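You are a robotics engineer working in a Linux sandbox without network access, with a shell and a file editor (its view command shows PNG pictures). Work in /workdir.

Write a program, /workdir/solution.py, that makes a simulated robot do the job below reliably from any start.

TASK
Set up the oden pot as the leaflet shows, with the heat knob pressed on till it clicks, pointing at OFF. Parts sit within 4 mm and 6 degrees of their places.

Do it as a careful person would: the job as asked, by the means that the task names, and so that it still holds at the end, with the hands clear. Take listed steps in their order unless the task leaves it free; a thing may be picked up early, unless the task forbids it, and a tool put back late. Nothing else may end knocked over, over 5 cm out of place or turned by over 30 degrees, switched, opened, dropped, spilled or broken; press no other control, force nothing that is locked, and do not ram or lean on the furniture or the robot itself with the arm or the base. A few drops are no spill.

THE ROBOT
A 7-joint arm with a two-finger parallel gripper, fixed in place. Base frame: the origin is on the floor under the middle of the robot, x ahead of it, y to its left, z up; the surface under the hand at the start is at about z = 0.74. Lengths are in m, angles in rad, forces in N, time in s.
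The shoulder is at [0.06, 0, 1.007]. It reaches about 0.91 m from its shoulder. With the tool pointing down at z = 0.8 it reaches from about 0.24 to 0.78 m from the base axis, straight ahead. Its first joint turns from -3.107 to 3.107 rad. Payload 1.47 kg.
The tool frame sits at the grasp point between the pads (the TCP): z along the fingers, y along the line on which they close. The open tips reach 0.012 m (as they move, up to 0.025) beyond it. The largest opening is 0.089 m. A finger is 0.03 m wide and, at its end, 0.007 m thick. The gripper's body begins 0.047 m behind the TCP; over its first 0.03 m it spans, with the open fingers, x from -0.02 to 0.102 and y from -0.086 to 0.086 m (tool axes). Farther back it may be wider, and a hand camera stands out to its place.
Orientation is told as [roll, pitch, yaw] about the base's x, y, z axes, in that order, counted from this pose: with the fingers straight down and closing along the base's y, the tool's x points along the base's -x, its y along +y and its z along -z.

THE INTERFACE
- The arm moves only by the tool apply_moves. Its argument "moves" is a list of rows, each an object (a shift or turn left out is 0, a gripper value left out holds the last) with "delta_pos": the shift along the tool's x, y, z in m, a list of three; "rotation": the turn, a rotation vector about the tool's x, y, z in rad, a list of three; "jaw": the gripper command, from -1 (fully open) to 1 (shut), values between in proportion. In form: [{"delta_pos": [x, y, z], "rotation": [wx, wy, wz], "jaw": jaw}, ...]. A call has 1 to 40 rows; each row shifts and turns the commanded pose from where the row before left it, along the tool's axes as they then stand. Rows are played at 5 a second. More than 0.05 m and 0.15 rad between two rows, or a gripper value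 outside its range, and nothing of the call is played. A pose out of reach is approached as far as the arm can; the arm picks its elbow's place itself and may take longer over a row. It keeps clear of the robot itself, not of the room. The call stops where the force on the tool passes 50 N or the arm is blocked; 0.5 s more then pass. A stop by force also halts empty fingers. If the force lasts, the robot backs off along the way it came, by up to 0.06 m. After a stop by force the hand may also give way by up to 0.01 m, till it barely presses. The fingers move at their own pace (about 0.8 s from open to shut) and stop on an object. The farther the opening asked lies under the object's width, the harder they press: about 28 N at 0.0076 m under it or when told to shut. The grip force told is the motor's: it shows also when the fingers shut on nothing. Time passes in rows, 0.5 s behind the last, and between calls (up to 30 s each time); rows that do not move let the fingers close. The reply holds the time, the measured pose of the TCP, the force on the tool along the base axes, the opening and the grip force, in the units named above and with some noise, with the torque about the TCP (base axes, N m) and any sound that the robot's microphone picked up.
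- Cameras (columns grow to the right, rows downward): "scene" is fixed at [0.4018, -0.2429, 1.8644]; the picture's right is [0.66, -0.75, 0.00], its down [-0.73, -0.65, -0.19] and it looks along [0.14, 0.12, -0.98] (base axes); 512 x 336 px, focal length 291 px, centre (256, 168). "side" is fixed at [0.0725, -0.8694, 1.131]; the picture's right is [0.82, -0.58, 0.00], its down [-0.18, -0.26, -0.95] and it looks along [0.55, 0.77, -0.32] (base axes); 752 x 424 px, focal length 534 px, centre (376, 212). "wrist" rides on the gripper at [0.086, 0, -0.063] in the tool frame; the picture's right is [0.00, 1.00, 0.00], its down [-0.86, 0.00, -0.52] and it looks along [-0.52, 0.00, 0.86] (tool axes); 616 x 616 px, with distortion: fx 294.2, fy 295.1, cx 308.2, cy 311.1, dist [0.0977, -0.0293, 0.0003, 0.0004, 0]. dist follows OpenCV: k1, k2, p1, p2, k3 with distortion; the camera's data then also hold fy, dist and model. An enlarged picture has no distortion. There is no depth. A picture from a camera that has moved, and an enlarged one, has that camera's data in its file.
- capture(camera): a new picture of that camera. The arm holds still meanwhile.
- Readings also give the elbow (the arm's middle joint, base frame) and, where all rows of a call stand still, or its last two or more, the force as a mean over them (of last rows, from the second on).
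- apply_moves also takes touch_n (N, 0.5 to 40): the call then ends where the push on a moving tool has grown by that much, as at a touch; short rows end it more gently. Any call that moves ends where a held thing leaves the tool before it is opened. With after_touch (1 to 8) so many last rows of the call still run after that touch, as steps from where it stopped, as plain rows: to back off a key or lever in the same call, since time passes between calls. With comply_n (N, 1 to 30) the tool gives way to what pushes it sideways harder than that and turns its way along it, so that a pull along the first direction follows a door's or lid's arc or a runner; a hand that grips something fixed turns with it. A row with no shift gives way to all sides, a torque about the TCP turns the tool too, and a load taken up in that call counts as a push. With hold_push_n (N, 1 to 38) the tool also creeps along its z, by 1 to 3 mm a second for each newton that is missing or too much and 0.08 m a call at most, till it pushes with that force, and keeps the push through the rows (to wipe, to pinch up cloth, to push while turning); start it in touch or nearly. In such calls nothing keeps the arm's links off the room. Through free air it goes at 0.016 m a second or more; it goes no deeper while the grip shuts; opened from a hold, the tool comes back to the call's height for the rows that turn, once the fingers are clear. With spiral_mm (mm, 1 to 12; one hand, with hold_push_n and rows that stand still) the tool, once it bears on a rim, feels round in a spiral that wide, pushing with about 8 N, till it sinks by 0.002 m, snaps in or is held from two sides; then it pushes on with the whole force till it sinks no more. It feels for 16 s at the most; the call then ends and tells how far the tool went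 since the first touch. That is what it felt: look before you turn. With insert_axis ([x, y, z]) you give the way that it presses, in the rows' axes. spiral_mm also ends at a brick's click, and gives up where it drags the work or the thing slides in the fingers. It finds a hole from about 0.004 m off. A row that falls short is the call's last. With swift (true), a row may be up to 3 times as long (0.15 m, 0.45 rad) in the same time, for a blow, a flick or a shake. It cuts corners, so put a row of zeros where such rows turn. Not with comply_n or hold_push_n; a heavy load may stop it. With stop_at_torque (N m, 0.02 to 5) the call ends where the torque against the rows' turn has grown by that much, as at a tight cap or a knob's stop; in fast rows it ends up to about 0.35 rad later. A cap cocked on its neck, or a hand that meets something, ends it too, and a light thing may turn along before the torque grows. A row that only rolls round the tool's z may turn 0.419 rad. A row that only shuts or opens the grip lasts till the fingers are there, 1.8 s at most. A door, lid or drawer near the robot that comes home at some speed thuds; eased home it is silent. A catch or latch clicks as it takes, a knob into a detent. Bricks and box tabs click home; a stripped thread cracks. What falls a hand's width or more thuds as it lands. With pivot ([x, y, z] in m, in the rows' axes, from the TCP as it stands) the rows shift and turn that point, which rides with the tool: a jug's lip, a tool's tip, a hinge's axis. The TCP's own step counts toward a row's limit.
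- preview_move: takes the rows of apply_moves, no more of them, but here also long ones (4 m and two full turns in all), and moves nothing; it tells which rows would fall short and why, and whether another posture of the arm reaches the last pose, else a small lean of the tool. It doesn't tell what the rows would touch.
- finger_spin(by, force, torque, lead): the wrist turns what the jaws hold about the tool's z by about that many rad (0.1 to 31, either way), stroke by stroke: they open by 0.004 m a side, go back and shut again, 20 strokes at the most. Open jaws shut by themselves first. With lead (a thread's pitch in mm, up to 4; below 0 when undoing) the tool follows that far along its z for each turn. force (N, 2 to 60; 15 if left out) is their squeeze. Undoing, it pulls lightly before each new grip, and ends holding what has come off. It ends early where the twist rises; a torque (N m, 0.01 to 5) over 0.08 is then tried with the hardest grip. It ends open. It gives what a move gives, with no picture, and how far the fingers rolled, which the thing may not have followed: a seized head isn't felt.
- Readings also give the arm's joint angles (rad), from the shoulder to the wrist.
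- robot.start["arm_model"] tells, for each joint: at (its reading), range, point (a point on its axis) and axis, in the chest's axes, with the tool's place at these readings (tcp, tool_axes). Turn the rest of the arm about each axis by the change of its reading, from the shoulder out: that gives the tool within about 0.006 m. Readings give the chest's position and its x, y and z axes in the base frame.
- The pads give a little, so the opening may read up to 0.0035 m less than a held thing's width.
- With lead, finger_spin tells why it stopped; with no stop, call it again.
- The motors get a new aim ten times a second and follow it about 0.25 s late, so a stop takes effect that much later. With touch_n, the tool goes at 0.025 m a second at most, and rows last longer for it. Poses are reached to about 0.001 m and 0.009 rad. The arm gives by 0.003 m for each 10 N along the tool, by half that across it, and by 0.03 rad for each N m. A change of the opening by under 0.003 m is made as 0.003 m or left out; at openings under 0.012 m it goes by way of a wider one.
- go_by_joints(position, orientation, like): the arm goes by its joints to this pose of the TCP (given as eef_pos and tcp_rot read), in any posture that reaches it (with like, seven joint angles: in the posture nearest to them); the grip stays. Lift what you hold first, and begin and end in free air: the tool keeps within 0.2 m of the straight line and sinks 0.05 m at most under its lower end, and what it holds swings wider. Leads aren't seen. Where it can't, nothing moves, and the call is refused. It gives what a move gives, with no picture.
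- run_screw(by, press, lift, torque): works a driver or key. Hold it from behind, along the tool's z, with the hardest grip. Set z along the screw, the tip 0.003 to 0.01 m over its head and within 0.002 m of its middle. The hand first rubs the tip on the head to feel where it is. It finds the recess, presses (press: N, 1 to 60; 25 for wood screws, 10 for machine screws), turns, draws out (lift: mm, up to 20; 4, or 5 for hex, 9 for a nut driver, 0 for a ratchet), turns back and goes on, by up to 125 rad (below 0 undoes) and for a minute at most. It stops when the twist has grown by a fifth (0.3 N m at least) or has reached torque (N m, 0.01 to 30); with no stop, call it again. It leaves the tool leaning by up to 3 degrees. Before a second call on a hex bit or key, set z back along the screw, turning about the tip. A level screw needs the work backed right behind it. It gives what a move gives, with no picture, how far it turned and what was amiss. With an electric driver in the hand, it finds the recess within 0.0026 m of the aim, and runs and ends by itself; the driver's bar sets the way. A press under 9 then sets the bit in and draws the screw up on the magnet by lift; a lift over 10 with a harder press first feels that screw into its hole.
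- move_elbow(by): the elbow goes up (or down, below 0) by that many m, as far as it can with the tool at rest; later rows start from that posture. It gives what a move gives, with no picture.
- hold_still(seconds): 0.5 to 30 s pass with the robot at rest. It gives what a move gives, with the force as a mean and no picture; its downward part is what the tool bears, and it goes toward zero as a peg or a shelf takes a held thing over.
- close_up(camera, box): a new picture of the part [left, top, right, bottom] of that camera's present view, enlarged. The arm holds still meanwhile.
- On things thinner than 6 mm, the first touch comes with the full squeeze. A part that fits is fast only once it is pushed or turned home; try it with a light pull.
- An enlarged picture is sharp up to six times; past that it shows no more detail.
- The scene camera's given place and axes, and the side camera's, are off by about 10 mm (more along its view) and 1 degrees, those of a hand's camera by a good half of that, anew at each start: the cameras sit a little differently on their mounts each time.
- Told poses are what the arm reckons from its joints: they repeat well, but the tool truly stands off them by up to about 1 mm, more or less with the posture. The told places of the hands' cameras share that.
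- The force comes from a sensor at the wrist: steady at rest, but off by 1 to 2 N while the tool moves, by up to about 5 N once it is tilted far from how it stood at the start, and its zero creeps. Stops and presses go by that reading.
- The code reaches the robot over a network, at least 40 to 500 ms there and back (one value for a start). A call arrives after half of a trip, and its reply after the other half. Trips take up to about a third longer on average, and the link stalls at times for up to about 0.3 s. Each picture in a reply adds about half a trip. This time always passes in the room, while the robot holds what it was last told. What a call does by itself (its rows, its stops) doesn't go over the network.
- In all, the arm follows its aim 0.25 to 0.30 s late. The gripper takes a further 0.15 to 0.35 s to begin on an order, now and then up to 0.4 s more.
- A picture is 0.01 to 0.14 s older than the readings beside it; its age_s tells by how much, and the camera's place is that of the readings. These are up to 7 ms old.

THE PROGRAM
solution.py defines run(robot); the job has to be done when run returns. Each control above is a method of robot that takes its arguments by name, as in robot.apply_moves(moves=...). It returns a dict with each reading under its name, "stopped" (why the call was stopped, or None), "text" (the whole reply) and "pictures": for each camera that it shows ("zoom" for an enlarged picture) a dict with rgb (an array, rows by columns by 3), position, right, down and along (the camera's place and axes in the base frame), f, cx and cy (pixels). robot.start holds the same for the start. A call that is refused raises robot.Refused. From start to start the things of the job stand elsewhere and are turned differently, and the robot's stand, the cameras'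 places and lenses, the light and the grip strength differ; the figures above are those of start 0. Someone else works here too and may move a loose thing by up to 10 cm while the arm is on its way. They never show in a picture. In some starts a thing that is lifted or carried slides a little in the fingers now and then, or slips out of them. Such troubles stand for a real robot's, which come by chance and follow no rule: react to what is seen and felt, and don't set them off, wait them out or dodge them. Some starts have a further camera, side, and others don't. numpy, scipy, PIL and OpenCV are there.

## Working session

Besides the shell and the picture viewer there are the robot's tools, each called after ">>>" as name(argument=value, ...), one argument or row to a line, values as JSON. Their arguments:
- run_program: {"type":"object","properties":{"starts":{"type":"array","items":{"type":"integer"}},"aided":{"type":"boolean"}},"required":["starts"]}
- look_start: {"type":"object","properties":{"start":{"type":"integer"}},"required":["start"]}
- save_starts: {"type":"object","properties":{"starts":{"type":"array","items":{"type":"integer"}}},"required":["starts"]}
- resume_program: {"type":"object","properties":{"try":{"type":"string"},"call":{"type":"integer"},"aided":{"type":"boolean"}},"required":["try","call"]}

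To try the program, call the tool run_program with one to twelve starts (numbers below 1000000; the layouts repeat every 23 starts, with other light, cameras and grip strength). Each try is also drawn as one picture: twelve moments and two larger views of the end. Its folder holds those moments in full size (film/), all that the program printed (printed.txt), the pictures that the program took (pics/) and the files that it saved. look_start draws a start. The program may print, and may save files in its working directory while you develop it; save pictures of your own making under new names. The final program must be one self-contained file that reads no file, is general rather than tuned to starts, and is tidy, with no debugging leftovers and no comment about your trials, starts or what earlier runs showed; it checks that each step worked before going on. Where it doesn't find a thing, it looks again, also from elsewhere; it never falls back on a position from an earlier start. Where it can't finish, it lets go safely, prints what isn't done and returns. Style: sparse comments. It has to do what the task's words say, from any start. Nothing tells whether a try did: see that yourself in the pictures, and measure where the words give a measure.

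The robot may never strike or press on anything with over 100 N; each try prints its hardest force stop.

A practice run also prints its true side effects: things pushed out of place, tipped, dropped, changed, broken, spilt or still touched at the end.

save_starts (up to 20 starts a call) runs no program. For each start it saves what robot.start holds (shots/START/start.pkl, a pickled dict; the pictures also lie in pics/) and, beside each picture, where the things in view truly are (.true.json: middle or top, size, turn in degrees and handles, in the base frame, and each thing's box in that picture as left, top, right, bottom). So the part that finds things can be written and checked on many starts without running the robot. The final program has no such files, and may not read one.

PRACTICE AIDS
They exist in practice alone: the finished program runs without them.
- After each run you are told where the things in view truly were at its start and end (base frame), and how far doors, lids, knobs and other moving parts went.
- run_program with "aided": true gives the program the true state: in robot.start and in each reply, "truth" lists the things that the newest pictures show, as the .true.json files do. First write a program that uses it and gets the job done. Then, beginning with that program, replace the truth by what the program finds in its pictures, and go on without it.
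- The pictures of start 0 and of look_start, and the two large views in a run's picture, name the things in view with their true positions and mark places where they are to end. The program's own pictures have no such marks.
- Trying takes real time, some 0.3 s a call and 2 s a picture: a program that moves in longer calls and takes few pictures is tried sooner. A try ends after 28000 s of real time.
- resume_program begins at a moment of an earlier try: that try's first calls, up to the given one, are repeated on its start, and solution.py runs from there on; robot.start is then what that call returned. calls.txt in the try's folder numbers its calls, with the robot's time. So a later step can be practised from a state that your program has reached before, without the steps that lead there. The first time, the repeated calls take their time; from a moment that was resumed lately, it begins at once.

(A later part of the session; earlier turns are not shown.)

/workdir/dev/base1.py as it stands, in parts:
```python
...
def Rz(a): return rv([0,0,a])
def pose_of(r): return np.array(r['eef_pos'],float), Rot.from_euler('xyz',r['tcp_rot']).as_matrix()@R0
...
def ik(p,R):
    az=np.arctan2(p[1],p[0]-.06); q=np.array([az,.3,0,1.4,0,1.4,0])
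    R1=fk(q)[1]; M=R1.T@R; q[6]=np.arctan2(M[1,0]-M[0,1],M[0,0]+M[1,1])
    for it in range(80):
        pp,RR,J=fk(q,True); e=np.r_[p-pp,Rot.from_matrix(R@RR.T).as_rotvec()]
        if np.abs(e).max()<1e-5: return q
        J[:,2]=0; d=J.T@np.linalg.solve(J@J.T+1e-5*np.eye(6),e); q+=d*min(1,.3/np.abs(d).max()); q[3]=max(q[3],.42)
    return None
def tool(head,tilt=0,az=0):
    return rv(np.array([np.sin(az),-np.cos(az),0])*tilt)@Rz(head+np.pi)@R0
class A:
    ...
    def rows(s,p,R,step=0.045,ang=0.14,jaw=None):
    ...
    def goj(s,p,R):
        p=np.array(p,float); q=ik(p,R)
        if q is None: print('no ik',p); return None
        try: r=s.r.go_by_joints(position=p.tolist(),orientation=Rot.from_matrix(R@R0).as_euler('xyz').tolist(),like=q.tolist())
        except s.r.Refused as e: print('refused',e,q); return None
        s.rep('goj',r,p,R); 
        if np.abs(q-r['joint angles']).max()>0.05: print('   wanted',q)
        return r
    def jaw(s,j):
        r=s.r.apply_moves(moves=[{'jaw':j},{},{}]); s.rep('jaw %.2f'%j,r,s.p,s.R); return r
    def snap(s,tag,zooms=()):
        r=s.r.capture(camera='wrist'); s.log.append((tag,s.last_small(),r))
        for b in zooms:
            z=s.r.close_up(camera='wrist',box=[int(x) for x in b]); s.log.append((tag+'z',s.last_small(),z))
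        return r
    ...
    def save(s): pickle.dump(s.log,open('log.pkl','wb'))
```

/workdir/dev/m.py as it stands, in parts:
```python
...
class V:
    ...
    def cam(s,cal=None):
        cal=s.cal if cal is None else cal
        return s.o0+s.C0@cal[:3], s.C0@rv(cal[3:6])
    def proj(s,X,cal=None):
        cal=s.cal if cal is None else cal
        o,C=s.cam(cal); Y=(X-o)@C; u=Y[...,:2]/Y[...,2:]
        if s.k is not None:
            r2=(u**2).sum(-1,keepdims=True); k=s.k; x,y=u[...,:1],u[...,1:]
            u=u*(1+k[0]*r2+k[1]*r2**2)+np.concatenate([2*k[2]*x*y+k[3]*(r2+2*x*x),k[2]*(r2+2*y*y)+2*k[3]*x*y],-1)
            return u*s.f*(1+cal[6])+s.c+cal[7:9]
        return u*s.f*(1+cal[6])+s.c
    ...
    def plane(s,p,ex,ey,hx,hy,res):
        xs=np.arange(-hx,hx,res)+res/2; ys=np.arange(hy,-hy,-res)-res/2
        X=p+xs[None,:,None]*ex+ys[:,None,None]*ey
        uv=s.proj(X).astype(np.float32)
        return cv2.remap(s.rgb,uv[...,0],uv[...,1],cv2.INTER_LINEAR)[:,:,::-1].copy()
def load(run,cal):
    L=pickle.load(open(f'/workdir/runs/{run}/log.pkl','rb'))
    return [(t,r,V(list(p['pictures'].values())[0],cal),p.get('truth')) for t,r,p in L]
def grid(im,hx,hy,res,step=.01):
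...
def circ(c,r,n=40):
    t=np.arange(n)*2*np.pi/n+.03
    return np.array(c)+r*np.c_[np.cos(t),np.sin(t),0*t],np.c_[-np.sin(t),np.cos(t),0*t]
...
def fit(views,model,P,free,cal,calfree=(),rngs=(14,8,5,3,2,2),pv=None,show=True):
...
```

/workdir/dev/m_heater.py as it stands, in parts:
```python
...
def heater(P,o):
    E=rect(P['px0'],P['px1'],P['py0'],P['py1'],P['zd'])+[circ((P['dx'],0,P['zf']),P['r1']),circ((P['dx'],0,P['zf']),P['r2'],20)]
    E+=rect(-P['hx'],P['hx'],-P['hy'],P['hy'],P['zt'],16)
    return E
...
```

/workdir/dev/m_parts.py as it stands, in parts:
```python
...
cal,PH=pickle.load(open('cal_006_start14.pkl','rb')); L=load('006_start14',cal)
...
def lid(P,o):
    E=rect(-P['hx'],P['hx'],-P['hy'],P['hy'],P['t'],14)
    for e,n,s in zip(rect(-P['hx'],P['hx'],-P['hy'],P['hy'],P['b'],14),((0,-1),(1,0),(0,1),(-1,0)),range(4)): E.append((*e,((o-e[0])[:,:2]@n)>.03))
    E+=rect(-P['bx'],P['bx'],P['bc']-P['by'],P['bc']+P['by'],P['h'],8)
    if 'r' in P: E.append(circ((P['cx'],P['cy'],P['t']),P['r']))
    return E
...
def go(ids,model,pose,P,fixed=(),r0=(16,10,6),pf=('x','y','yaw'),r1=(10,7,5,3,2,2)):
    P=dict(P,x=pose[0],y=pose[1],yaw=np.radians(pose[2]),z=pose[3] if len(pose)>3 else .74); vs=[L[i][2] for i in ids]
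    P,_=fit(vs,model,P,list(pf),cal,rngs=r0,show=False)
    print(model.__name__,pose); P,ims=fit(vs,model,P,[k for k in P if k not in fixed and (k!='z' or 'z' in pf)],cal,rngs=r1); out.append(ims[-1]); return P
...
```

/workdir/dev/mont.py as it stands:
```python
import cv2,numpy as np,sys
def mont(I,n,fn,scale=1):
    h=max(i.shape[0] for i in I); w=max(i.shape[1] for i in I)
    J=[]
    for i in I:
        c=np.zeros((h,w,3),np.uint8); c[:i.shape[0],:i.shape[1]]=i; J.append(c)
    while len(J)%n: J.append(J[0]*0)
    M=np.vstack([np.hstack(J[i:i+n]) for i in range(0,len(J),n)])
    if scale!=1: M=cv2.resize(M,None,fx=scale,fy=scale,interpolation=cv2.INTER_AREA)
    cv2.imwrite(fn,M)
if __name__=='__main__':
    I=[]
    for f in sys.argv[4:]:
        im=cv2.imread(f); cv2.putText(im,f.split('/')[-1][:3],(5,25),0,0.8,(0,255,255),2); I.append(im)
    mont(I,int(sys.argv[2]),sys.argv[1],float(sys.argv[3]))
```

View /workdir/pics/a.png

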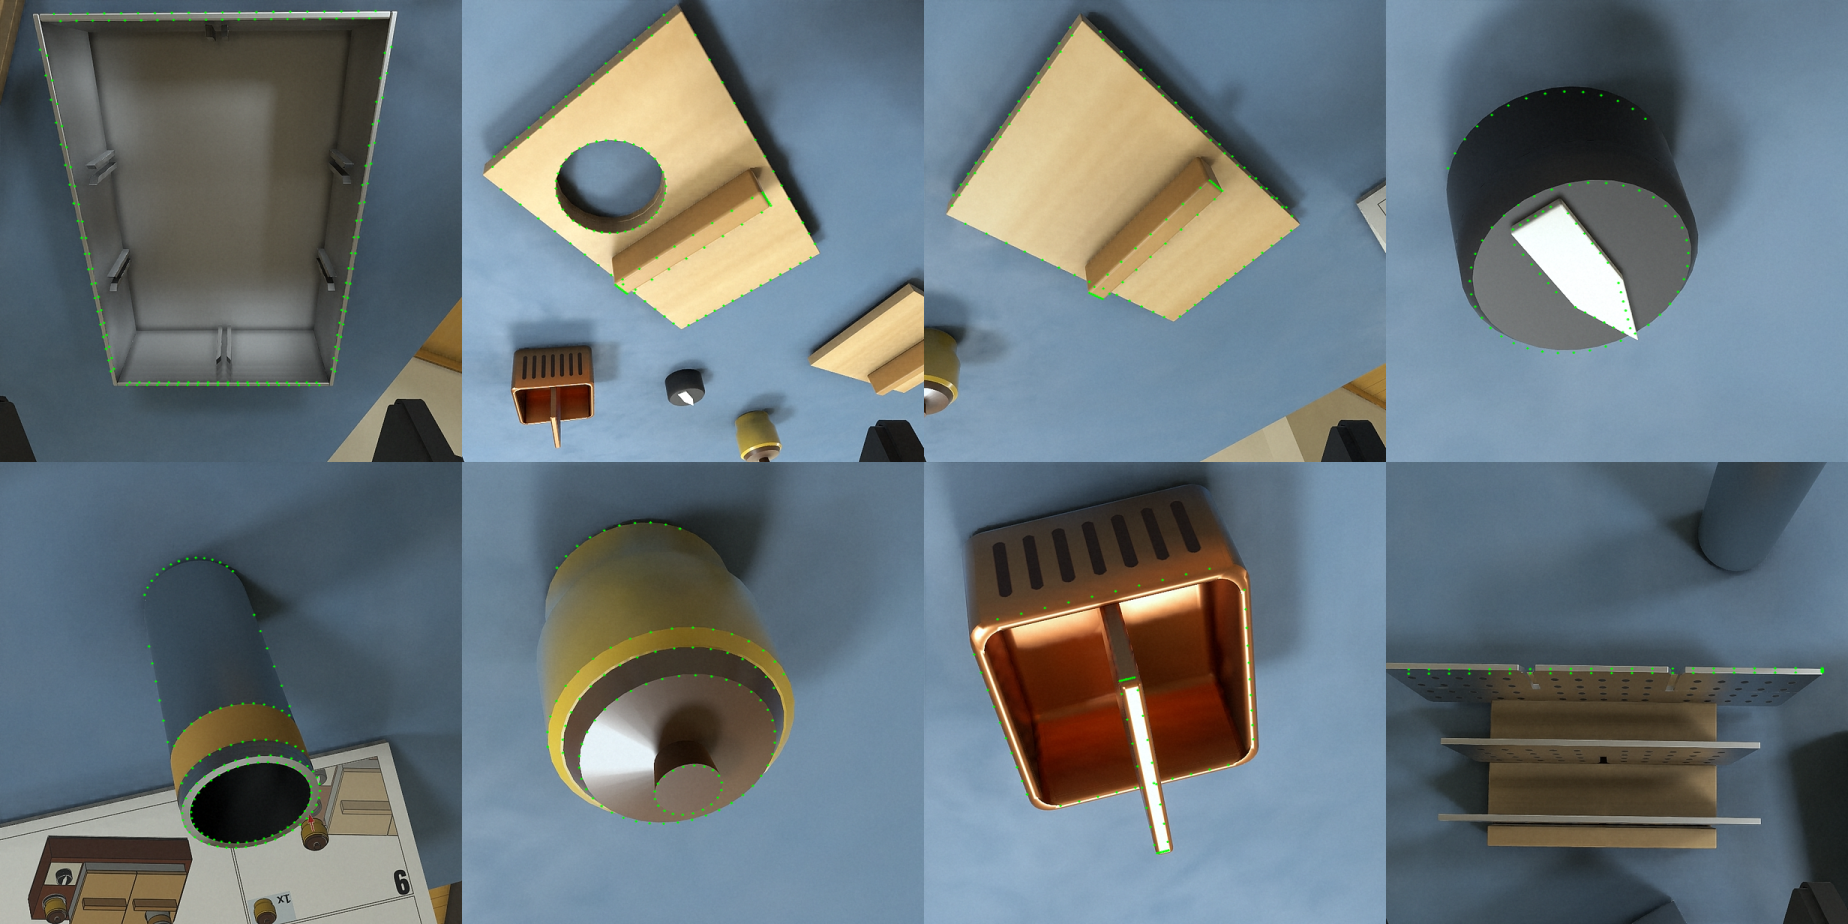

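```bash
cd /workdir/dev; cat > m2.py <<'E'
from m import *
from m_heater import heater
cal,P=pickle.load(open('cal_006_start14.pkl','rb')); L=load('006_start14',cal)
def hv(P,o): return heater(P,o)[:6]
vs=[]
for i in range(0,len(L),2):
    v=L[i][2]; X=np.array([[P['x'],P['y'],.81]])+np.array([[.119,-.045,0],[-.03,0,-.045]])@Rz(P['yaw']).T; u=v.proj(X); d=(X-v.cam()[0])@v.cam()[1][:,2]
    if ((u>20)&(u<[596,380])).all(1).any() and d.min()>0: vs.append(v)
print(len(vs)); cal[6:]=0
vs+=[L[i][2] for i in range(1,16,2)]
for k in range(2):
    P,_=fit(vs,hv,P,['x','y','yaw','px0','px1','py0','py1','zd','dx','zf','r1','r2'],cal,range(6),rngs=(5,4,3,3,2))
P,_=fit(vs,hv,P,['x','y','yaw','px0','px1','py0','py1','zd','dx','zf','r1','r2'],cal,range(7),rngs=(3,3,2))
pickle.dump((cal,P),open('cal2_14.pkl','wb'))
E
python3 m2.py
```

```text
8
{'x': 260.35, 'y': 67.91, 'yaw': -179.13, 'px0': -123.08, 'px1': -53.01, 'py0': -80.41, 'py1': -9.97, 'zd': 69.89, 'dx': -237.97, 'zf': 24.34, 'r1': 65.91, 'r2': 19.76}
cal [  9.2992  -1.4683   9.4872  -3.0636 -11.7287   5.012    0.       0.       0.    ] med [0.14 0.08 0.14 0.06 0.34 0.15 0.36 0.75 0.19 0.24 0.16 0.09 0.37 0.27 0.1  0.17]
{'x': 295.06, 'y': 68.45, 'yaw': -179.13, 'px0': -88.37, 'px1': -18.3, 'py0': -80.41, 'py1': -9.97, 'zd': 69.89, 'dx': -203.27, 'zf': 24.34, 'r1': 65.91, 'r2': 19.76}
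cal [  9.3023  -1.4686   9.4889  -3.064  -11.7396   5.02     0.       0.       0.    ] med [0.14 0.08 0.14 0.06 0.34 0.15 0.29 0.77 0.2  0.24 0.16 0.09 0.37 0.27 0.11 0.18]
{'x': 104.77, 'y': 65.99, 'yaw': -179.2, 'px0': -278.71, 'px1': -208.5, 'py0': -80.37, 'py1': -9.96, 'zd': 69.74, 'dx': -393.56, 'zf': 24.32, 'r1': 65.86, 'r2': 19.75}
cal [  9.3463  -1.4078   8.721   -2.7083 -12.0874   6.1547   3.6653   0.       0.    ] med [0.15 0.08 0.13 0.07 0.34 0.15 0.41 0.84 0.2  0.2  0.21 0.09 0.37 0.2  0.1  0.13]
```

```bash
cd /workdir/dev; cat > m3.py <<'E'
from m_parts import *
cal[6:]=0
P=dict(hx=.055,hy=.083,t=.014,b=.005,bx=.046,by=.006,bc=0,h=.036,r=.027,cx=-.0165,cy=.0395,x=.4455,y=-.170,z=.74,yaw=np.radians(68.2))
def lid2(P,o): E=lid(P,o); return E[:4]+E[-1:]
vs=[]
for i in range(0,len(L),2):
    v=L[i][2]; X=np.array([[P['x'],P['y'],.75]]); u=v.proj(X); d=(X-v.cam()[0])@v.cam()[1][:,2]
    if ((u>20)&(u<[596,400])).all() and d.min()>0.1: vs.append(v); print(i,u.round())
for k in range(3):
    P,ims=fit(vs,lid2,P,['x','y','yaw','z'],cal,range(6),rngs=(5,4,3,3,2))
E
python3 m3.py
```

```text
0 [[517. 257.]]
2 [[292. 395.]]
6 [[122. 309.]]
8 [[533. 246.]]
10 [[294. 346.]]
30 [[300. 249.]]
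32 [[296. 249.]]
34 [[299. 248.]]
44 [[447. 397.]]
50 [[584. 356.]]
{'x': 445.1, 'y': -169.54, 'yaw': 69.2, 'z': 740.19}
cal [ 7.3719 -0.5016  8.4774 -1.1857 -3.1226 -7.5995  0.      0.      0.    ] med [0.15 0.13 0.16 0.24 0.2  0.21 0.35 0.34 0.35  nan]
{'x': 445.1, 'y': -169.54, 'yaw': 69.2, 'z': 740.18}
cal [ 7.3656 -0.5009  8.4846 -1.1763 -3.1044 -7.5976  0.      0.      0.    ] med [0.15 0.13 0.15 0.23 0.2  0.2  0.36 0.34 0.36  nan]
{'x': 445.1, 'y': -169.54, 'yaw': 69.2, 'z': 740.18}
cal [ 7.3722 -0.5043  8.478  -1.1877 -3.124  -7.5942  0.      0.      0.    ] med [0.15 0.13 0.15 0.24 0.2  0.22 0.35 0.34 0.35  nan]
numpy/_core/fromnumeric.py:3860: RuntimeWarning: Mean of empty slice.
  return _methods._mean(a, axis=axis, dtype=dtype,
numpy/_core/_methods.py:144: RuntimeWarning: invalid value encountered in scalar divide
  ret = ret.dtype.type(ret / rcount)
```

```bash
cd /workdir/dev; cat > m4.py <<'E'
from m_parts import *
from m_heater import heater
cal[:]=np.r_[7.37,-.5,8.48,-1.19,-3.12,-7.6,0,0,0]/1000
pickle.dump(cal,open('cal14.pkl','wb'))
vs=[L[i][2] for i in range(1,16,2)]
P,_=fit(vs,heater,dict(PH,yaw=np.radians(-178.2)),['x','y','z','yaw','px0','px1','py0','py1','dx','zf','r1','r2','zt','hx','hy'],cal,rngs=(5,3,2,2))
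def ring(P,o): return [circ((P['cx'],P['cy'],P['rz']),P['ro']),circ((P['cx'],P['cy'],P['rz']),P['ri']),circ((P['sx'],P['sy'],P['sz']),P['sr'],12)]
Q,ims=fit([L[i][2] for i in (1,3,5,7,13,15,14)],ring,dict(P,cx=.119,cy=.042,rz=.08,ro=.027,ri=.0235,sx=.119,sy=-.045,sz=.082,sr=.002),['cx','cy','rz','ro','ri','sx','sy','sz','sr'],cal,rngs=(5,3,2,2))
Pp=go((17,19,21),pan,(.413,.362,112),dict(hx=.11,hy=.08,h=.07,t=.0025),r0=(8,4),r1=(2,2,2))
go((31,33,35),lid,(.444,-.17,69),dict(hx=.055,hy=.083,t=.014,b=.005,bx=.046,by=.006,bc=0,h=.036,r=.027,cx=-.016,cy=.04),r0=(6,4),r1=(3,2,2))
go((55,57,59),knob,(.562,-.326,57),dict(h=.0187,r=.0155,r0=.017,w=.0043,b=.0133,s=-.0025,tip=-.0154,ha=.02),r0=(25,16,10))
go((61,63,65),warmer,(.75,.218,0),dict(h=.125,ro=.024,ri=.021,b0=.099,b1=.117,rb=.0245,r0=.024,rs=.024),fixed=['yaw'],pf='xy')
go((49,51,53),mustard,(.69,-.37,0),dict(h=.055,rk=.006,z1=.045,r1=.018,z2=.041,r2=.02,z3=.038,r3=.023,r0=.019),fixed=['yaw'],pf='xy',r1=(14,10,7,5,3,2))
R=Rz(Pp['yaw']); c=np.array([Pp['x'],Pp['y'],.74]); ims=[]
for i in (17,19,21):
    v=L[i][2]; o=R.T@(v.cam()[0]-c)
    if abs(o[1])>abs(o[0]): s=-np.sign(o[1]); ims.append(grid(v.plane(c+R@[0,s*.0775,.04],R[:,0],np.array([0,0,1.]),.06,.04,.0002),.06,.04,.0002))
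    else: s=-np.sign(o[0]); ims.append(grid(v.plane(c+R@[s*.1075,0,.04],R[:,1],np.array([0,0,1.]),.06,.04,.0002),.06,.04,.0002))
R=Rz(np.radians(-97.8))
for i,c in ((29,(.6555,.315,.778)),(23,(.6555,.315,.778)),(23,(.6195,.320,.778))):
    ims.append(grid(L[i][2].plane(np.array(c),R[:,0],np.array([0,0,1.]),.12,.05,.0004),.12,.05,.0004))
mont(ims,3,'../pics/a.png')
E
python3 m4.py 2>&1 | grep -v ^cal
```

```text
{'x': 467.44, 'y': 71.14, 'z': 740.04, 'yaw': -178.3, 'px0': 84.2, 'px1': 154.25, 'py0': -79.87, 'py1': -9.76, 'dx': -30.88, 'zf': 24.77, 'r1': 66.01, 'r2': 19.85, 'zt': 70.62, 'hx': 154.75, 'hy': 94.37}
{'cx': 119.19, 'cy': 42.24, 'rz': 79.49, 'ro': 25.0, 'ri': 22.21, 'sx': 119.15, 'sy': -44.72, 'sz': 82.56, 'sr': 2.02}
pan (0.413, 0.362, 112)
{'hx': 110.1, 'hy': 80.07, 'h': 70.2, 't': 2.69, 'x': 414.07, 'y': 363.14, 'yaw': 111.92}
lid (0.444, -0.17, 69)
{'hx': 55.09, 'hy': 83.09, 't': 14.02, 'b': 5.32, 'bx': 45.73, 'by': 5.52, 'bc': -0.24, 'h': 35.3, 'r': 26.96, 'cx': -16.09, 'cy': 39.13, 'x': 444.9, 'y': -169.86, 'yaw': 69.2}
knob (0.562, -0.326, 57)
{'h': 19.18, 'r': 15.56, 'r0': 17.03, 'w': 4.25, 'b': 13.17, 's': -4.04, 'tip': -16.8, 'ha': 20.04, 'x': 561.71, 'y': -325.4, 'yaw': 57.13}
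warmer (0.75, 0.218, 0)
{'h': 125.24, 'ro': 24.6, 'ri': 21.5, 'b0': 100.22, 'b1': 118.22, 'rb': 24.88, 'r0': 23.87, 'rs': 24.5, 'x': 751.18, 'y': 218.9}
mustard (0.69, -0.37, 0)
{'h': 54.89, 'rk': 6.05, 'z1': 45.89, 'r1': 18.08, 'z2': 42.28, 'r2': 20.72, 'z3': 40.22, 'r3': 23.21, 'r0': 18.87, 'x': 690.81, 'y': -369.5}
```

View /workdir/pics/a.png

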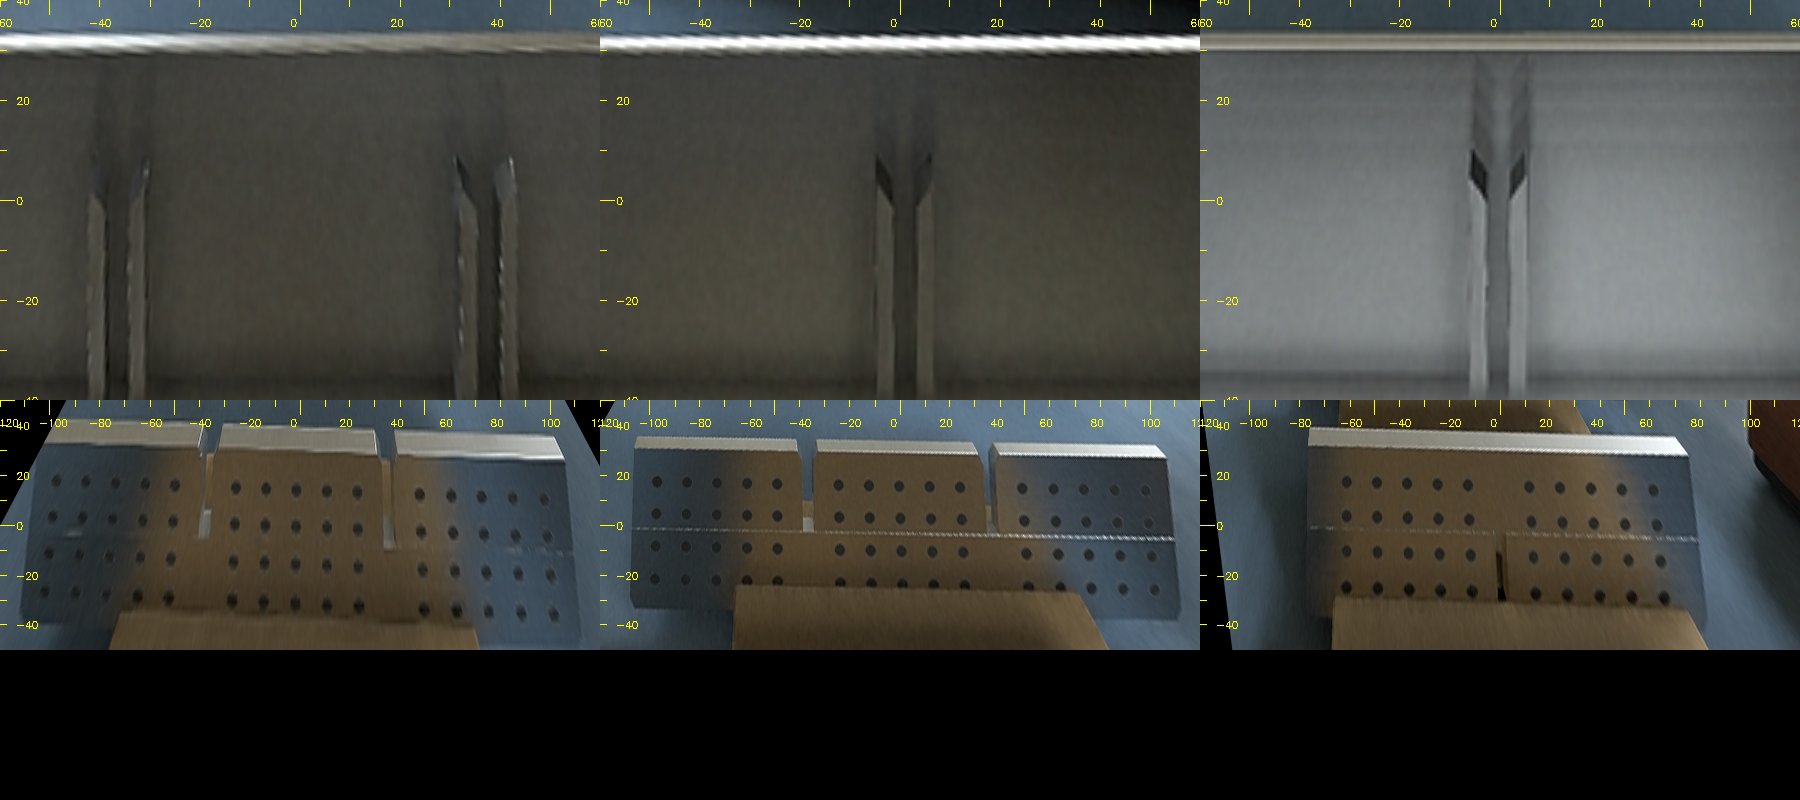

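```bash
cd /workdir; cat dev/base1.py > solution.py; cat >> solution.py <<'E'
def run(robot):
    a=A(robot); Z=np.array([0,0,1.])
    a.goj([.55,0,1.05],tool(0))
    az=-.75
    for r,t,z in ((.70,0,.8),(.715,0,.8),(.722,0,.8),(.73,.07,.8),(.74,.07,.8),(.82,.52,.84),(.835,.52,.84),(.86,.9,.84),(.875,.9,.84),(.885,.9,.84)):
        p=np.array([.06+r*np.cos(az),r*np.sin(az),z+.03*(t==0)]); R=tool(az,t,az)
        print(r,t,ik(p,R))
        if t==0 and r==.7: a.goj(p+Z*.1-[.05,-.05,0],R)
        pr=robot.preview_move(moves=a.rows(p,R,step=1,ang=3)); print('   ',pr['text'][:300].replace('\n',' | '))
        if ik(p,R) is not None: a.goj(p,R)
    a.go(a.p+[.01,-.01,0],a.R); a.go(a.p+[.01,-.01,0],a.R); a.go(a.p+[0,0,-.03],a.R)
    a.goj([.55,0,1.05],tool(0))
    a.goj([.3,-.35,.85],tool(-1.0))
    for w in (.089,.07,.05,.034,.012,0):
        a.jaw(1-w/.0445); r=a.go([.3,-.35,.77],tool(-1.0)); r=a.go([.3,-.35,.74],tool(-1.0),touch_n=3,step=.003); print('W',w,r['eef_pos'],r['text'][:200].replace('\n','|')); a.go([.3,-.35,.78],tool(-1.0))
    a.save()
E
```

```text
(no output)
```

>>> run_program(
  starts=[14],
  aided=true,
)

```text
start 14: the program ran to its end; ended at 62 s after 50 calls; force stops 0; side effects: none; picture: runs/007_start14/film.png
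truly, at the start (base frame, m): oden heater middle [0.467, 0.07, 0.781], turned -178.0 degrees; inner pan middle [0.413, 0.362, 0.775], turned 112.0 degrees; long divider middle [0.655, 0.315, 0.778], turned -98.0 degrees; short divider middle [0.584, 0.326, 0.778], turned -98.0 degrees; short divider middle [0.619, 0.32, 0.778], turned -98.0 degrees; tofu basket middle [0.448, -0.344, 0.768], turned 117.0 degrees; pierced lid middle [0.444, -0.17, 0.758], turned 69.0 degrees; plain lid middle [0.731, -0.194, 0.758], turned -90.0 degrees; sake warmer middle [0.75, 0.218, 0.802], turned -98.0 degrees; mustard pot middle [0.69, -0.37, 0.767], turned 140.0 degrees; heat knob middle [0.561, -0.326, 0.75], turned 57.0 degrees; divider stand middle [0.617, 0.321, 0.752], turned -98.0 degrees
truly, at the end (base frame, m): oden heater middle [0.467, 0.07, 0.781], turned -178.0 degrees; inner pan middle [0.413, 0.362, 0.775], turned 112.0 degrees; long divider middle [0.655, 0.315, 0.778], turned -98.0 degrees; short divider middle [0.584, 0.326, 0.778], turned -98.0 degrees; short divider middle [0.619, 0.32, 0.778], turned -98.0 degrees; tofu basket middle [0.448, -0.344, 0.768], turned 117.0 degrees; pierced lid middle [0.444, -0.17, 0.758], turned 69.0 degrees; plain lid middle [0.731, -0.194, 0.758], turned -90.0 degrees; sake warmer middle [0.75, 0.218, 0.802], turned -98.0 degrees; mustard pot middle [0.69, -0.37, 0.767], turned 140.0 degrees; heat knob middle [0.561, -0.326, 0.75], turned 57.0 degrees
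[-0.002 -0.001 -0.002] None [-0.545, 0.248, -0.407, 2.416, 0.204, 0.504, -0.119] [0.4, -0.5, 0.1] 0.034 49.5
go [-0.1 -0.2 24.8] [-0.001 -0.001 -0.001] stopped in row 4: the force on the tool changed by as much as was asked; the commanded pose now lies on the row's line, as far along as the tool got [-0.55, 0.264, -0.4, 2.416, 0.216, 0.492, -0.129] [0.2, -0.2, 0.6] 0.034 50.9
W 0.034 [0.2999, -0.3502, 0.7648] t: 50.9|eef_pos: [0.2999, -0.3502, 0.7648]|tcp_rot: [0.0, 0.001, 2.141]|force: [0.2, -0.2, 0.6]|ft_torque: [0.0, 0.02, 0.01]|width: 0.034|finger_force: 0.1|joint angles: [-0.55, 0.264, -0.4, 2.416, 0.
go [ 0.5  0.6 -0.4] [ 0.003  0.002 -0.001] None [-0.532, 0.22, -0.421, 2.412, 0.176, 0.538, -0.098] [0.3, 0.0, 0.1] 0.034 51.9
jaw 0.73 [0.3 0.1 0. ] [0.001 0.001 0.002] None [-0.532, 0.222, -0.421, 2.41, 0.176, 0.539, -0.098] [-0.2, -0.2, -0.1] 0.0118 53.6
go [-0.7 -0.2  0.5] [-0.003 -0.004 -0.001] None [-0.545, 0.244, -0.408, 2.419, 0.204, 0.501, -0.122] [0.0, 0.1, -0.4] 0.0118 54.5
go [-0.8 -0.2 25.4] [-0.003 -0.002  0.001] stopped in row 4: the force on the tool changed by as much as was asked; the commanded pose now lies on the row's line, as far along as the tool got [-0.548, 0.26, -0.401, 2.419, 0.216, 0.489, -0.131] [0.6, 0.2, 0.5] 0.0118 56.0
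W 0.012 [0.2992, -0.3502, 0.7654] t: 56.0|eef_pos: [0.2992, -0.3502, 0.7654]|tcp_rot: [0.0, 0.004, 2.143]|force: [0.6, 0.2, 0.5]|ft_torque: [-0.05, 0.07, 0.0]|width: 0.0118|finger_force: 0.0|joint angles: [-0.548, 0.26, -0.401, 2.419,
go [0.7 0.3 0.2] [0.004 0.003 0.001] None [-0.532, 0.222, -0.422, 2.409, 0.175, 0.543, -0.098] [0.2, -0.1, 0.1] 0.0118 57.1
jaw 1.00 [-0.1 -0.3  0. ] [0. 0. 0.] None [-0.532, 0.222, -0.422, 2.407, 0.176, 0.543, -0.099] [0.3, 0.0, 0.1] 0.0 59.0
go [ 0.   0.1 -0.3] [-0.003 -0.004 -0.009] None [-0.541, 0.246, -0.41, 2.419, 0.206, 0.501, -0.113] [-0.1, 0.1, -0.1] 0.0 60.0
go [-0.2  0.1 24.5] [-0.003 -0.002  0.001] stopped in row 4: the force on the tool changed by as much as was asked; the commanded pose now lies on the row's line, as far along as the tool got [-0.548, 0.262, -0.401, 2.417, 0.218, 0.489, -0.131] [0.2, -0.3, 0.1] 0.0 61.4
W 0 [0.2998, -0.3499, 0.7645] t: 61.4|eef_pos: [0.2998, -0.3499, 0.7645]|tcp_rot: [0.0, 0.004, 2.143]|force: [0.2, -0.3, 0.1]|ft_torque: [0.02, 0.03, 0.01]|width: 0.0|finger_force: 23.0|joint angles: [-0.548, 0.262, -0.401, 2.417,
go [0.  0.4 0.2] [0.005 0.003 0.001] None [-0.531, 0.22, -0.424, 2.41, 0.175, 0.543, -0.098] [0.0, 0.3, 0.1] 0.0 62.3
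```

```bash
cd /workdir; cut -c1-330 runs/007_start14/printed.txt | grep -v '^jaw' | head -48;  grep '^W' runs/007_start14/printed.txt | cut -c1-60
```

```text
goj [ 0.4 -0.5 -0.1] [ 0.005 -0.002  0.001] None [0.234, 0.037, -0.241, 1.763, 0.014, 1.344, -0.012] [0.0, 0.0, 0.0] 0.0888 3.6
   wanted [-0.      0.0351  0.      1.7615  0.      1.345   0.    ]
0.7 0 [-0.75    1.0043  0.      0.9121  0.      1.2252  0.    ]
goj [0.9 1.6 0.2] [-0.001 -0.001 -0.001] None [-0.73, 0.579, -0.017, 1.347, 0.01, 1.213, 0.002] [-0.4, -0.1, 0.4] 0.0888 6.4
    every row is in reach
goj [0.8 1.2 0.9] [ 0.001  0.001 -0.001] None [-0.737, 1.004, -0.021, 0.913, 0.019, 1.227, -0.005] [0.5, 0.0, 0.0] 0.0888 8.0
0.715 0 [-0.75    1.1353  0.      0.6757  0.      1.3307  0.    ]
    every row is in reach
goj [0.4 1.7 0.1] [ 0.001  0.001 -0.001] None [-0.74, 1.127, -0.021, 0.689, 0.019, 1.323, -0.003] [0.0, 0.3, 0.0] 0.0888 9.4
0.722 0 None
    every row is in reach
0.73 0.07 [-0.75    1.139   0.      0.7715 -0.      1.1611  0.    ]
    every row is in reach
goj [1.3 1.1 1.9] [-0.001 -0.001 -0.001] None [-0.738, 1.14, -0.021, 0.766, 0.021, 1.166, -0.005] [-0.1, 0.1, 0.6] 0.0888 11.1
0.74 0.07 [-0.75    1.2775  0.      0.5175  0.      1.2767  0.    ]
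    every row is in reach
goj [ 0.4  0.  -0.3] [-0.     0.     0.001] None [-0.744, 1.29, -0.021, 0.494, 0.021, 1.288, -0.005] [0.1, 0.3, 0.2] 0.0888 13.3
0.82 0.52 [-0.75    1.1258  0.      0.8661 -0.      0.6297  0.    ]
    every row is in reach
goj [ 0.  -0.2 -0.2] [-0.001  0.002  0.   ] None [-0.74, 1.129, -0.023, 0.859, 0.028, 0.635, -0.012] [0.5, 0.1, 0.0] 0.0888 15.1
0.835 0.52 [-0.75    1.2846  0.      0.574  -0.      0.763   0.    ]
    every row is in reach
goj [-0.3  0.5 -0.2] [-0.     0.     0.001] None [-0.742, 1.278, -0.023, 0.586, 0.026, 0.757, -0.009] [-0.3, 0.1, 0.1] 0.0888 16.6
0.86 0.9 [-0.75    1.2067  0.      0.9608  0.      0.0741 -0.    ]
    every row is in reach
goj [0.3 0.1 0.2] [-0.     0.002 -0.   ] None [-0.742, 1.208, -0.01, 0.96, 0.037, 0.075, -0.026] [0.1, -0.1, -0.1] 0.0888 18.5
0.875 0.9 [-0.75    1.3143  0.      0.7577  0.      0.1695 -0.    ]
    every row is in reach
goj [-0.5 -0.1 -0.4] [0.    0.004 0.   ] None [-0.742, 1.314, -0.016, 0.757, 0.035, 0.173, -0.023] [-0.2, -0.1, 0.4] 0.0888 19.8
0.885 0.9 [-0.75    1.4701  0.      0.467   0.      0.3045  0.    ]
    every row is in reach
goj [-0.1  0.2 -0.5] [-0.001  0.002  0.   ] None [-0.744, 1.47, -0.021, 0.468, 0.031, 0.305, -0.012] [-0.3, 0.2, 0.0] 0.0888 21.3
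go [-10.   10.1   0.8] [ 0.    -0.     0.001] None [-0.744, 1.468, -0.021, 0.468, 0.031, 0.305, -0.014] [-0.3, 0.1, 0.3] 0.0888 22.3
go [-9.8  9.9 -0.1] [0. 0. 0.] None [-0.745, 1.48, -0.019, 0.449, 0.03, 0.316, -0.012] [-0.1, 0.3, 0.3] 0.0888 23.4
go [-1.8  1.4 11.4] [-0.     0.    -0.001] None [-0.747, 1.532, -0.009, 0.403, 0.014, 0.307, -0.007] [0.0, 0.0, 0.1] 0.0888 25.0
goj [0.1 0.5 2.1] [ 0.    -0.005  0.002] None [-0.037, 0.031, 0.038, 1.761, -0.002, 1.344, 0.0] [0.1, 0.2, 0.0] 0.0888 27.7
goj [0.  0.  0.8] [ 0.005 -0.003  0.003] None [-0.522, 0.031, -0.449, 2.374, 0.028, 0.744, 0.005] [0.1, -0.2, 0.4] 0.0888 29.7
   wanted [-0.9697  0.0282  0.      2.3764  0.      0.737   0.0303]
go [-0.8 -0.5 -0.2] [ 0.     0.    -0.006] None [-0.55, 0.248, -0.403, 2.414, 0.201, 0.508, -0.113] [0.2, -0.3, 0.3] 0.0888 32.9
go [ 0.5  0.1 12.5] [ 0.     0.    -0.004] stopped in row 8: the force on the tool changed by as much as was asked; the commanded pose now lies on the row's line, as far along as the tool got [-0.567, 0.3, -0.375, 2.412, 0.246, 0.461, -0.145] [0.0, -0.3, 0.9] 0.0888 35.2
W 0.089 [0.3005, -0.3499, 0.7525] t: 35.2|eef_pos: [0.3005, -0.3499, 0.7525]|tcp_rot: [0.0, 0.0, 2.138]|force: [0.0, -0.3, 0.9]|ft_torque: [0.04, 0.04, 0.02]|width: 0.0888|finger_force: 0.5|joint angles: [-0.567, 0.3, -0.375, 2.412, 0
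go [-0.6  0.8  0.2] [-0.001 -0.001  0.005] None [-0.538, 0.215, -0.417, 2.419, 0.171, 0.531, -0.101] [0.0, -0.2, 0.1] 0.0888 36.1
go [-0.3 -0.2 -0.2] [-0.002 -0.001 -0.006] None [-0.548, 0.248, -0.405, 2.416, 0.202, 0.504, -0.113] [0.3, 0.0, 0.1] 0.0699 38.8
go [ 0.   0.2 18.9] [-0.002 -0.001 -0.004] stopped in row 6: the force on the tool changed by as much as was asked; the commanded pose now lies on the row's line, as far along as the tool got [-0.557, 0.279, -0.389, 2.416, 0.23, 0.476, -0.134] [0.1, 0.3, 0.8] 0.0699 40.6
W 0.07 [0.3, -0.3498, 0.7589] t: 40.6|eef_pos: [0.3, -0.3498, 0.7589]|tcp_rot: [0.0, 0.002, 2.138]|force: [0.1, 0.3, 0.8]|ft_torque: [0.01, 0.04, -0.01]|width: 0.0699|finger_force: 0.1|joint angles: [-0.557, 0.279, -0.389, 2.416, 
go [-0.2  0.2 -0.7] [-0.002 -0.001  0.005] None [-0.538, 0.218, -0.419, 2.416, 0.175, 0.529, -0.103] [0.2, -0.1, 0.1] 0.0699 41.5
go [ 0.3 -0.9  0.2] [ 0.004  0.003 -0.001] None [-0.546, 0.251, -0.407, 2.407, 0.201, 0.517, -0.115] [0.3, 0.1, -0.1] 0.05 44.4
go [ 0.3 -0.3 23.1] [ 0.003  0.002 -0.001] stopped in row 5: the force on the tool changed by as much as was asked; the commanded pose now lies on the row's line, as far along as the tool got [-0.553, 0.271, -0.396, 2.409, 0.218, 0.496, -0.131] [0.1, 0.4, 0.5] 0.05 46.0
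W 0.089 [0.3005, -0.3499, 0.7525] t: 35.2|eef_pos: [0.3005, 
W 0.07 [0.3, -0.3498, 0.7589] t: 40.6|eef_pos: [0.3, -0.3498
W 0.05 [0.3003, -0.3503, 0.7631] t: 46.0|eef_pos: [0.3003, -
W 0.034 [0.2999, -0.3502, 0.7648] t: 50.9|eef_pos: [0.2999, 
W 0.012 [0.2992, -0.3502, 0.7654] t: 56.0|eef_pos: [0.2992, 
W 0 [0.2998, -0.3499, 0.7645] t: 61.4|eef_pos: [0.2998, -0.3
```

```bash
cd /workdir; cat dev/base1.py > solution.py; cat >> solution.py <<'E'
def tip(w): return np.interp(w,[0,.012,.034,.05,.07,.089],[.0247,.0253,.0248,.0231,.0189,.0125])
def M(p,R): T=np.eye(4);T[:3,:3]=R;T[:3,3]=p;return T
def P(x,y,z,deg): return M([x,y,z],Rz(np.radians(deg)))
def run(robot):
    a=A(robot); Z=np.array([0,0,1.])
    J=lambda w:1-w/.0445
    H=P(.4677,.0708,.74,-178.3)
    def show(r): print('   >>',' | '.join(l for l in r['text'].split('\n') if not l.startswith(('chest','joint','elbow','t:'))))
    def truth(n):
        r=robot.capture(camera='scene'); print('   TRUTH',[(t['centre'],t['yaw'],t['tilt']) for t in r['truth'] if t['name']==n])
    def do(name,O,gx,gy,tipz,head,w,wopen,dest,up=.12,press=None,tilt=0):
        print('=====',name)
        g=O@M([gx,gy,tipz+tip(w)],tool(head)); az=np.arctan2(g[1,3],g[0,3]-.06)
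        a.goj(g[:3,3]+Z*.12,g[:3,:3]) or a.goj(g[:3,3]+Z*.06,g[:3,:3]); a.jaw(J(wopen)); a.snap(name+' hover')
        a.go(g[:3,3]+Z*.03,g[:3,:3]); a.snap(name+' low'); a.go(g[:3,3],g[:3,:3],touch_n=5,step=.005)
        r=a.jaw(1); show(r)
        G=np.linalg.inv(O)@M(a.p,a.R)
        a.go(a.p+Z*.03,a.R,step=.01); r=robot.hold_still(seconds=.5); show(r); a.snap(name+' held')
        a.go([*(a.p[:2]*.93),.98],a.R)
        d=H@dest@G
        a.goj(d[:3,3]+Z*up,d[:3,:3]); a.go(d[:3,3]+Z*up,d[:3,:3]); a.last=robot.hold_still(seconds=.5); show(a.last); a.snap(name+' over',[(158,300,458,600)]); truth(name)
        a.go(d[:3,3]+Z*(up-.02),d[:3,:3],step=.01)
        r=a.go(d[:3,3]-Z*.004,d[:3,:3],touch_n=6,step=.005); show(r)
        if press:
            r=robot.apply_moves(moves=[{}]*5,hold_push_n=press,spiral_mm=3); show(r); a.p,a.R=pose_of(r); a.last=r
        a.snap(name+' in')
        a.jaw(J(wopen)); a.go(a.p+Z*.06,a.R,step=.02); a.snap(name+' after'); truth(name); a.go([*a.p[:2],.99],a.R)
    a.goj([.55,0,1.05],tool(0))
    do('heat knob',P(.562,-.3257,.74,57),0,0,.004,-np.pi/2,.034,.055,P(.119,-.045,.07,0),up=.04,press=30)
    do('inner pan',P(.414,.3627,.74,112),0,.0787,.05,np.pi,.0025,.025,P(-.031,0,.025,0),up=.075)
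    do('long divider',P(.6555,.315,.75,-98),0,0,.03,0,.003,.018,P(-.031,0,.0275,180),up=.09)
    do('short divider',P(.584,.326,.75,-98),.022,0,.03,0,.003,.018,P(-.067,0,.0275,90),up=.09)
    do('short divider',P(.6195,.320,.75,-98),.022,0,.03,0,.003,.018,P(.005,0,.0275,90),up=.09)
    do('tofu basket',P(.448,-.344,.74,117),0,0,.036,np.pi,.004,.022,P(.0415,-.0395,.0275,0),up=.09)
    do('pierced lid',P(.4447,-.170,.74,69),0,0,.017,np.pi,.012,.035,P(-.0865,0,.09,0),up=.04)
    do('plain lid',P(.731,-.194,.74,-90),0,0,.017,0,.012,.035,P(.0245,0,.09,180),up=.04)
    do('sake warmer',P(.7507,.2185,.74,0),0,0,.1,1.7,.049,.075,P(-.103,.0395,.0275,180),up=.1) if 0 else None
    a.goj([.45,-.1,1.05],tool(0)); a.snap('end')
    a.save()
E
```

```text
(no output)
```

>>> run_program(
  starts=[14],
  aided=true,
)

```text
start 14: the program ran to its end; ended at 261 s after 204 calls; force stops 0; side effects: none; picture: runs/008_start14/film.png
truly, at the start (base frame, m): oden heater middle [0.467, 0.07, 0.781], turned -178.0 degrees; inner pan middle [0.413, 0.362, 0.775], turned 112.0 degrees; long divider middle [0.655, 0.315, 0.778], turned -98.0 degrees; short divider middle [0.584, 0.326, 0.778], turned -98.0 degrees; short divider middle [0.619, 0.32, 0.778], turned -98.0 degrees; tofu basket middle [0.448, -0.344, 0.768], turned 117.0 degrees; pierced lid middle [0.444, -0.17, 0.758], turned 69.0 degrees; plain lid middle [0.731, -0.194, 0.758], turned -90.0 degrees; sake warmer middle [0.75, 0.218, 0.802], turned -98.0 degrees; mustard pot middle [0.69, -0.37, 0.767], turned 140.0 degrees; heat knob middle [0.561, -0.326, 0.75], turned 57.0 degrees; divider stand middle [0.617, 0.321, 0.752], turned -98.0 degrees
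truly, at the end (base frame, m): oden heater middle [0.467, 0.07, 0.781], turned -178.0 degrees; inner pan middle [0.499, 0.072, 0.799], turned -178.0 degrees; long divider middle [0.499, 0.071, 0.796], turned 2.0 degrees; short divider middle [0.535, 0.072, 0.796], turned -88.0 degrees; short divider middle [0.463, 0.071, 0.796], turned -88.0 degrees; tofu basket middle [0.425, 0.109, 0.796], turned -178.0 degrees; pierced lid middle [0.555, 0.074, 0.847], turned -178.0 degrees; plain lid middle [0.443, 0.07, 0.847], turned 2.0 degrees; sake warmer middle [0.75, 0.218, 0.802], turned -98.0 degrees; mustard pot middle [0.69, -0.37, 0.767], turned 140.0 degrees; heat knob middle [0.347, 0.111, 0.822], turned -178.0 degrees
0.0118 240.0
   >> eef_pos: [0.7313, -0.1926, 0.7823] | tcp_rot: [0.0, -0.002, 1.576] | force: [0.5, 0.1, -0.1] | mean force: [0.21, 0.19, 0.01] | ft_torque: [-0.08, -0.02, 0.0] | width: 0.0118 | finger_force: 28.1
go [ 0.1 -0.3  0.2] [ 0.001 -0.002 -0.   ] None [-0.265, 1.012, -0.03, 0.949, 0.03, 1.182, 1.272] [0.0, 0.4, -1.5] 0.0118 241.4
   >> eef_pos: [0.731, -0.1928, 0.8121] | tcp_rot: [0.0, -0.003, 1.576] | force: [-0.1, 0.3, -1.3] | mean force: [-0.05, 0.28, -1.31] | ft_torque: [-0.04, 0.0, 0.0] | width: 0.0118 | finger_force: 27.5
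go [-0.9  0.3  0.3] [-0.     0.002  0.   ] None [-0.253, 0.646, -0.049, 1.098, 0.031, 1.398, 1.269] [0.1, 0.0, -1.0] 0.0118 244.6
goj [-0.7  0.1 -0.4] [-0.002 -0.004  0.002] None [0.112, -0.206, 0.07, 2.428, 0.014, 0.918, 0.134] [0.2, 0.2, -0.8] 0.0118 247.0
   wanted [ 0.182  -0.201   0.      2.4209  0.0004  0.9237  0.1469]
go [0.4 0.7 0.1] [ 0.005  0.001 -0.   ] None [0.112, -0.199, 0.066, 2.417, 0.023, 0.927, 0.127] [0.0, 0.1, -1.2] 0.0118 247.9
   >> eef_pos: [0.4422, 0.071, 0.9125] | tcp_rot: [-0.005, -0.003, -3.107] | force: [-0.1, 0.1, -1.2] | mean force: [-0.02, 0.08, -1.22] | ft_torque: [-0.01, 0.01, 0.01] | width: 0.0118 | finger_force: 27.7
   TRUTH [([0.443, 0.071, 0.888], 2.0, 0)]
go [-0.  -0.4 -0.3] [-0.003 -0.002 -0.   ] None [0.11, -0.168, 0.07, 2.452, 0.012, 0.859, 0.136] [-0.1, 0.1, -1.0] 0.0118 251.3
go [ 0.2 -0.3  2.9] [-0.002 -0.    -0.   ] stopped in row 5: the force on the tool changed by as much as was asked; the commanded pose now lies on the row's line, as far along as the tool got [0.11, -0.127, 0.072, 2.478, 0.01, 0.791, 0.138] [-0.2, 0.3, 0.0] 0.0118 253.4
   >> eef_pos: [0.442, 0.07, 0.8712] | tcp_rot: [0.002, -0.002, -3.107] | force: [-0.2, 0.3, 0.0] | ft_torque: [0.02, -0.08, -0.01] | width: 0.0118 | finger_force: 28.7 | stopped in row 5: the force on the tool changed by as much as was asked; the commanded pose now lies on the row's line, as far along as the tool got
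jaw 0.21 [0.  0.1 0. ] [0. 0. 0.] None [0.11, -0.127, 0.072, 2.478, 0.01, 0.791, 0.138] [-0.4, 0.6, 0.1] 0.0352 255.5
go [0.5 0.1 0.7] [ 0.002  0.005 -0.   ] None [0.11, -0.223, 0.068, 2.381, 0.019, 0.99, 0.131] [0.6, 0.1, 0.2] 0.0352 257.1
   TRUTH [([0.443, 0.07, 0.847], 2.0, 0)]
go [-0.9 -0.2 -0.7] [0. 0. 0.] None [0.108, -0.283, 0.065, 2.265, 0.021, 1.166, 0.127] [0.2, 0.2, -0.6] 0.0352 258.8
goj [-0.5 -0.7 -0.3] [ 0.001  0.004 -0.004] None [-0.237, -0.258, -0.014, 2.072, -0.002, 1.332, -0.248] [0.1, 0.3, 0.3] 0.0352 260.3
```

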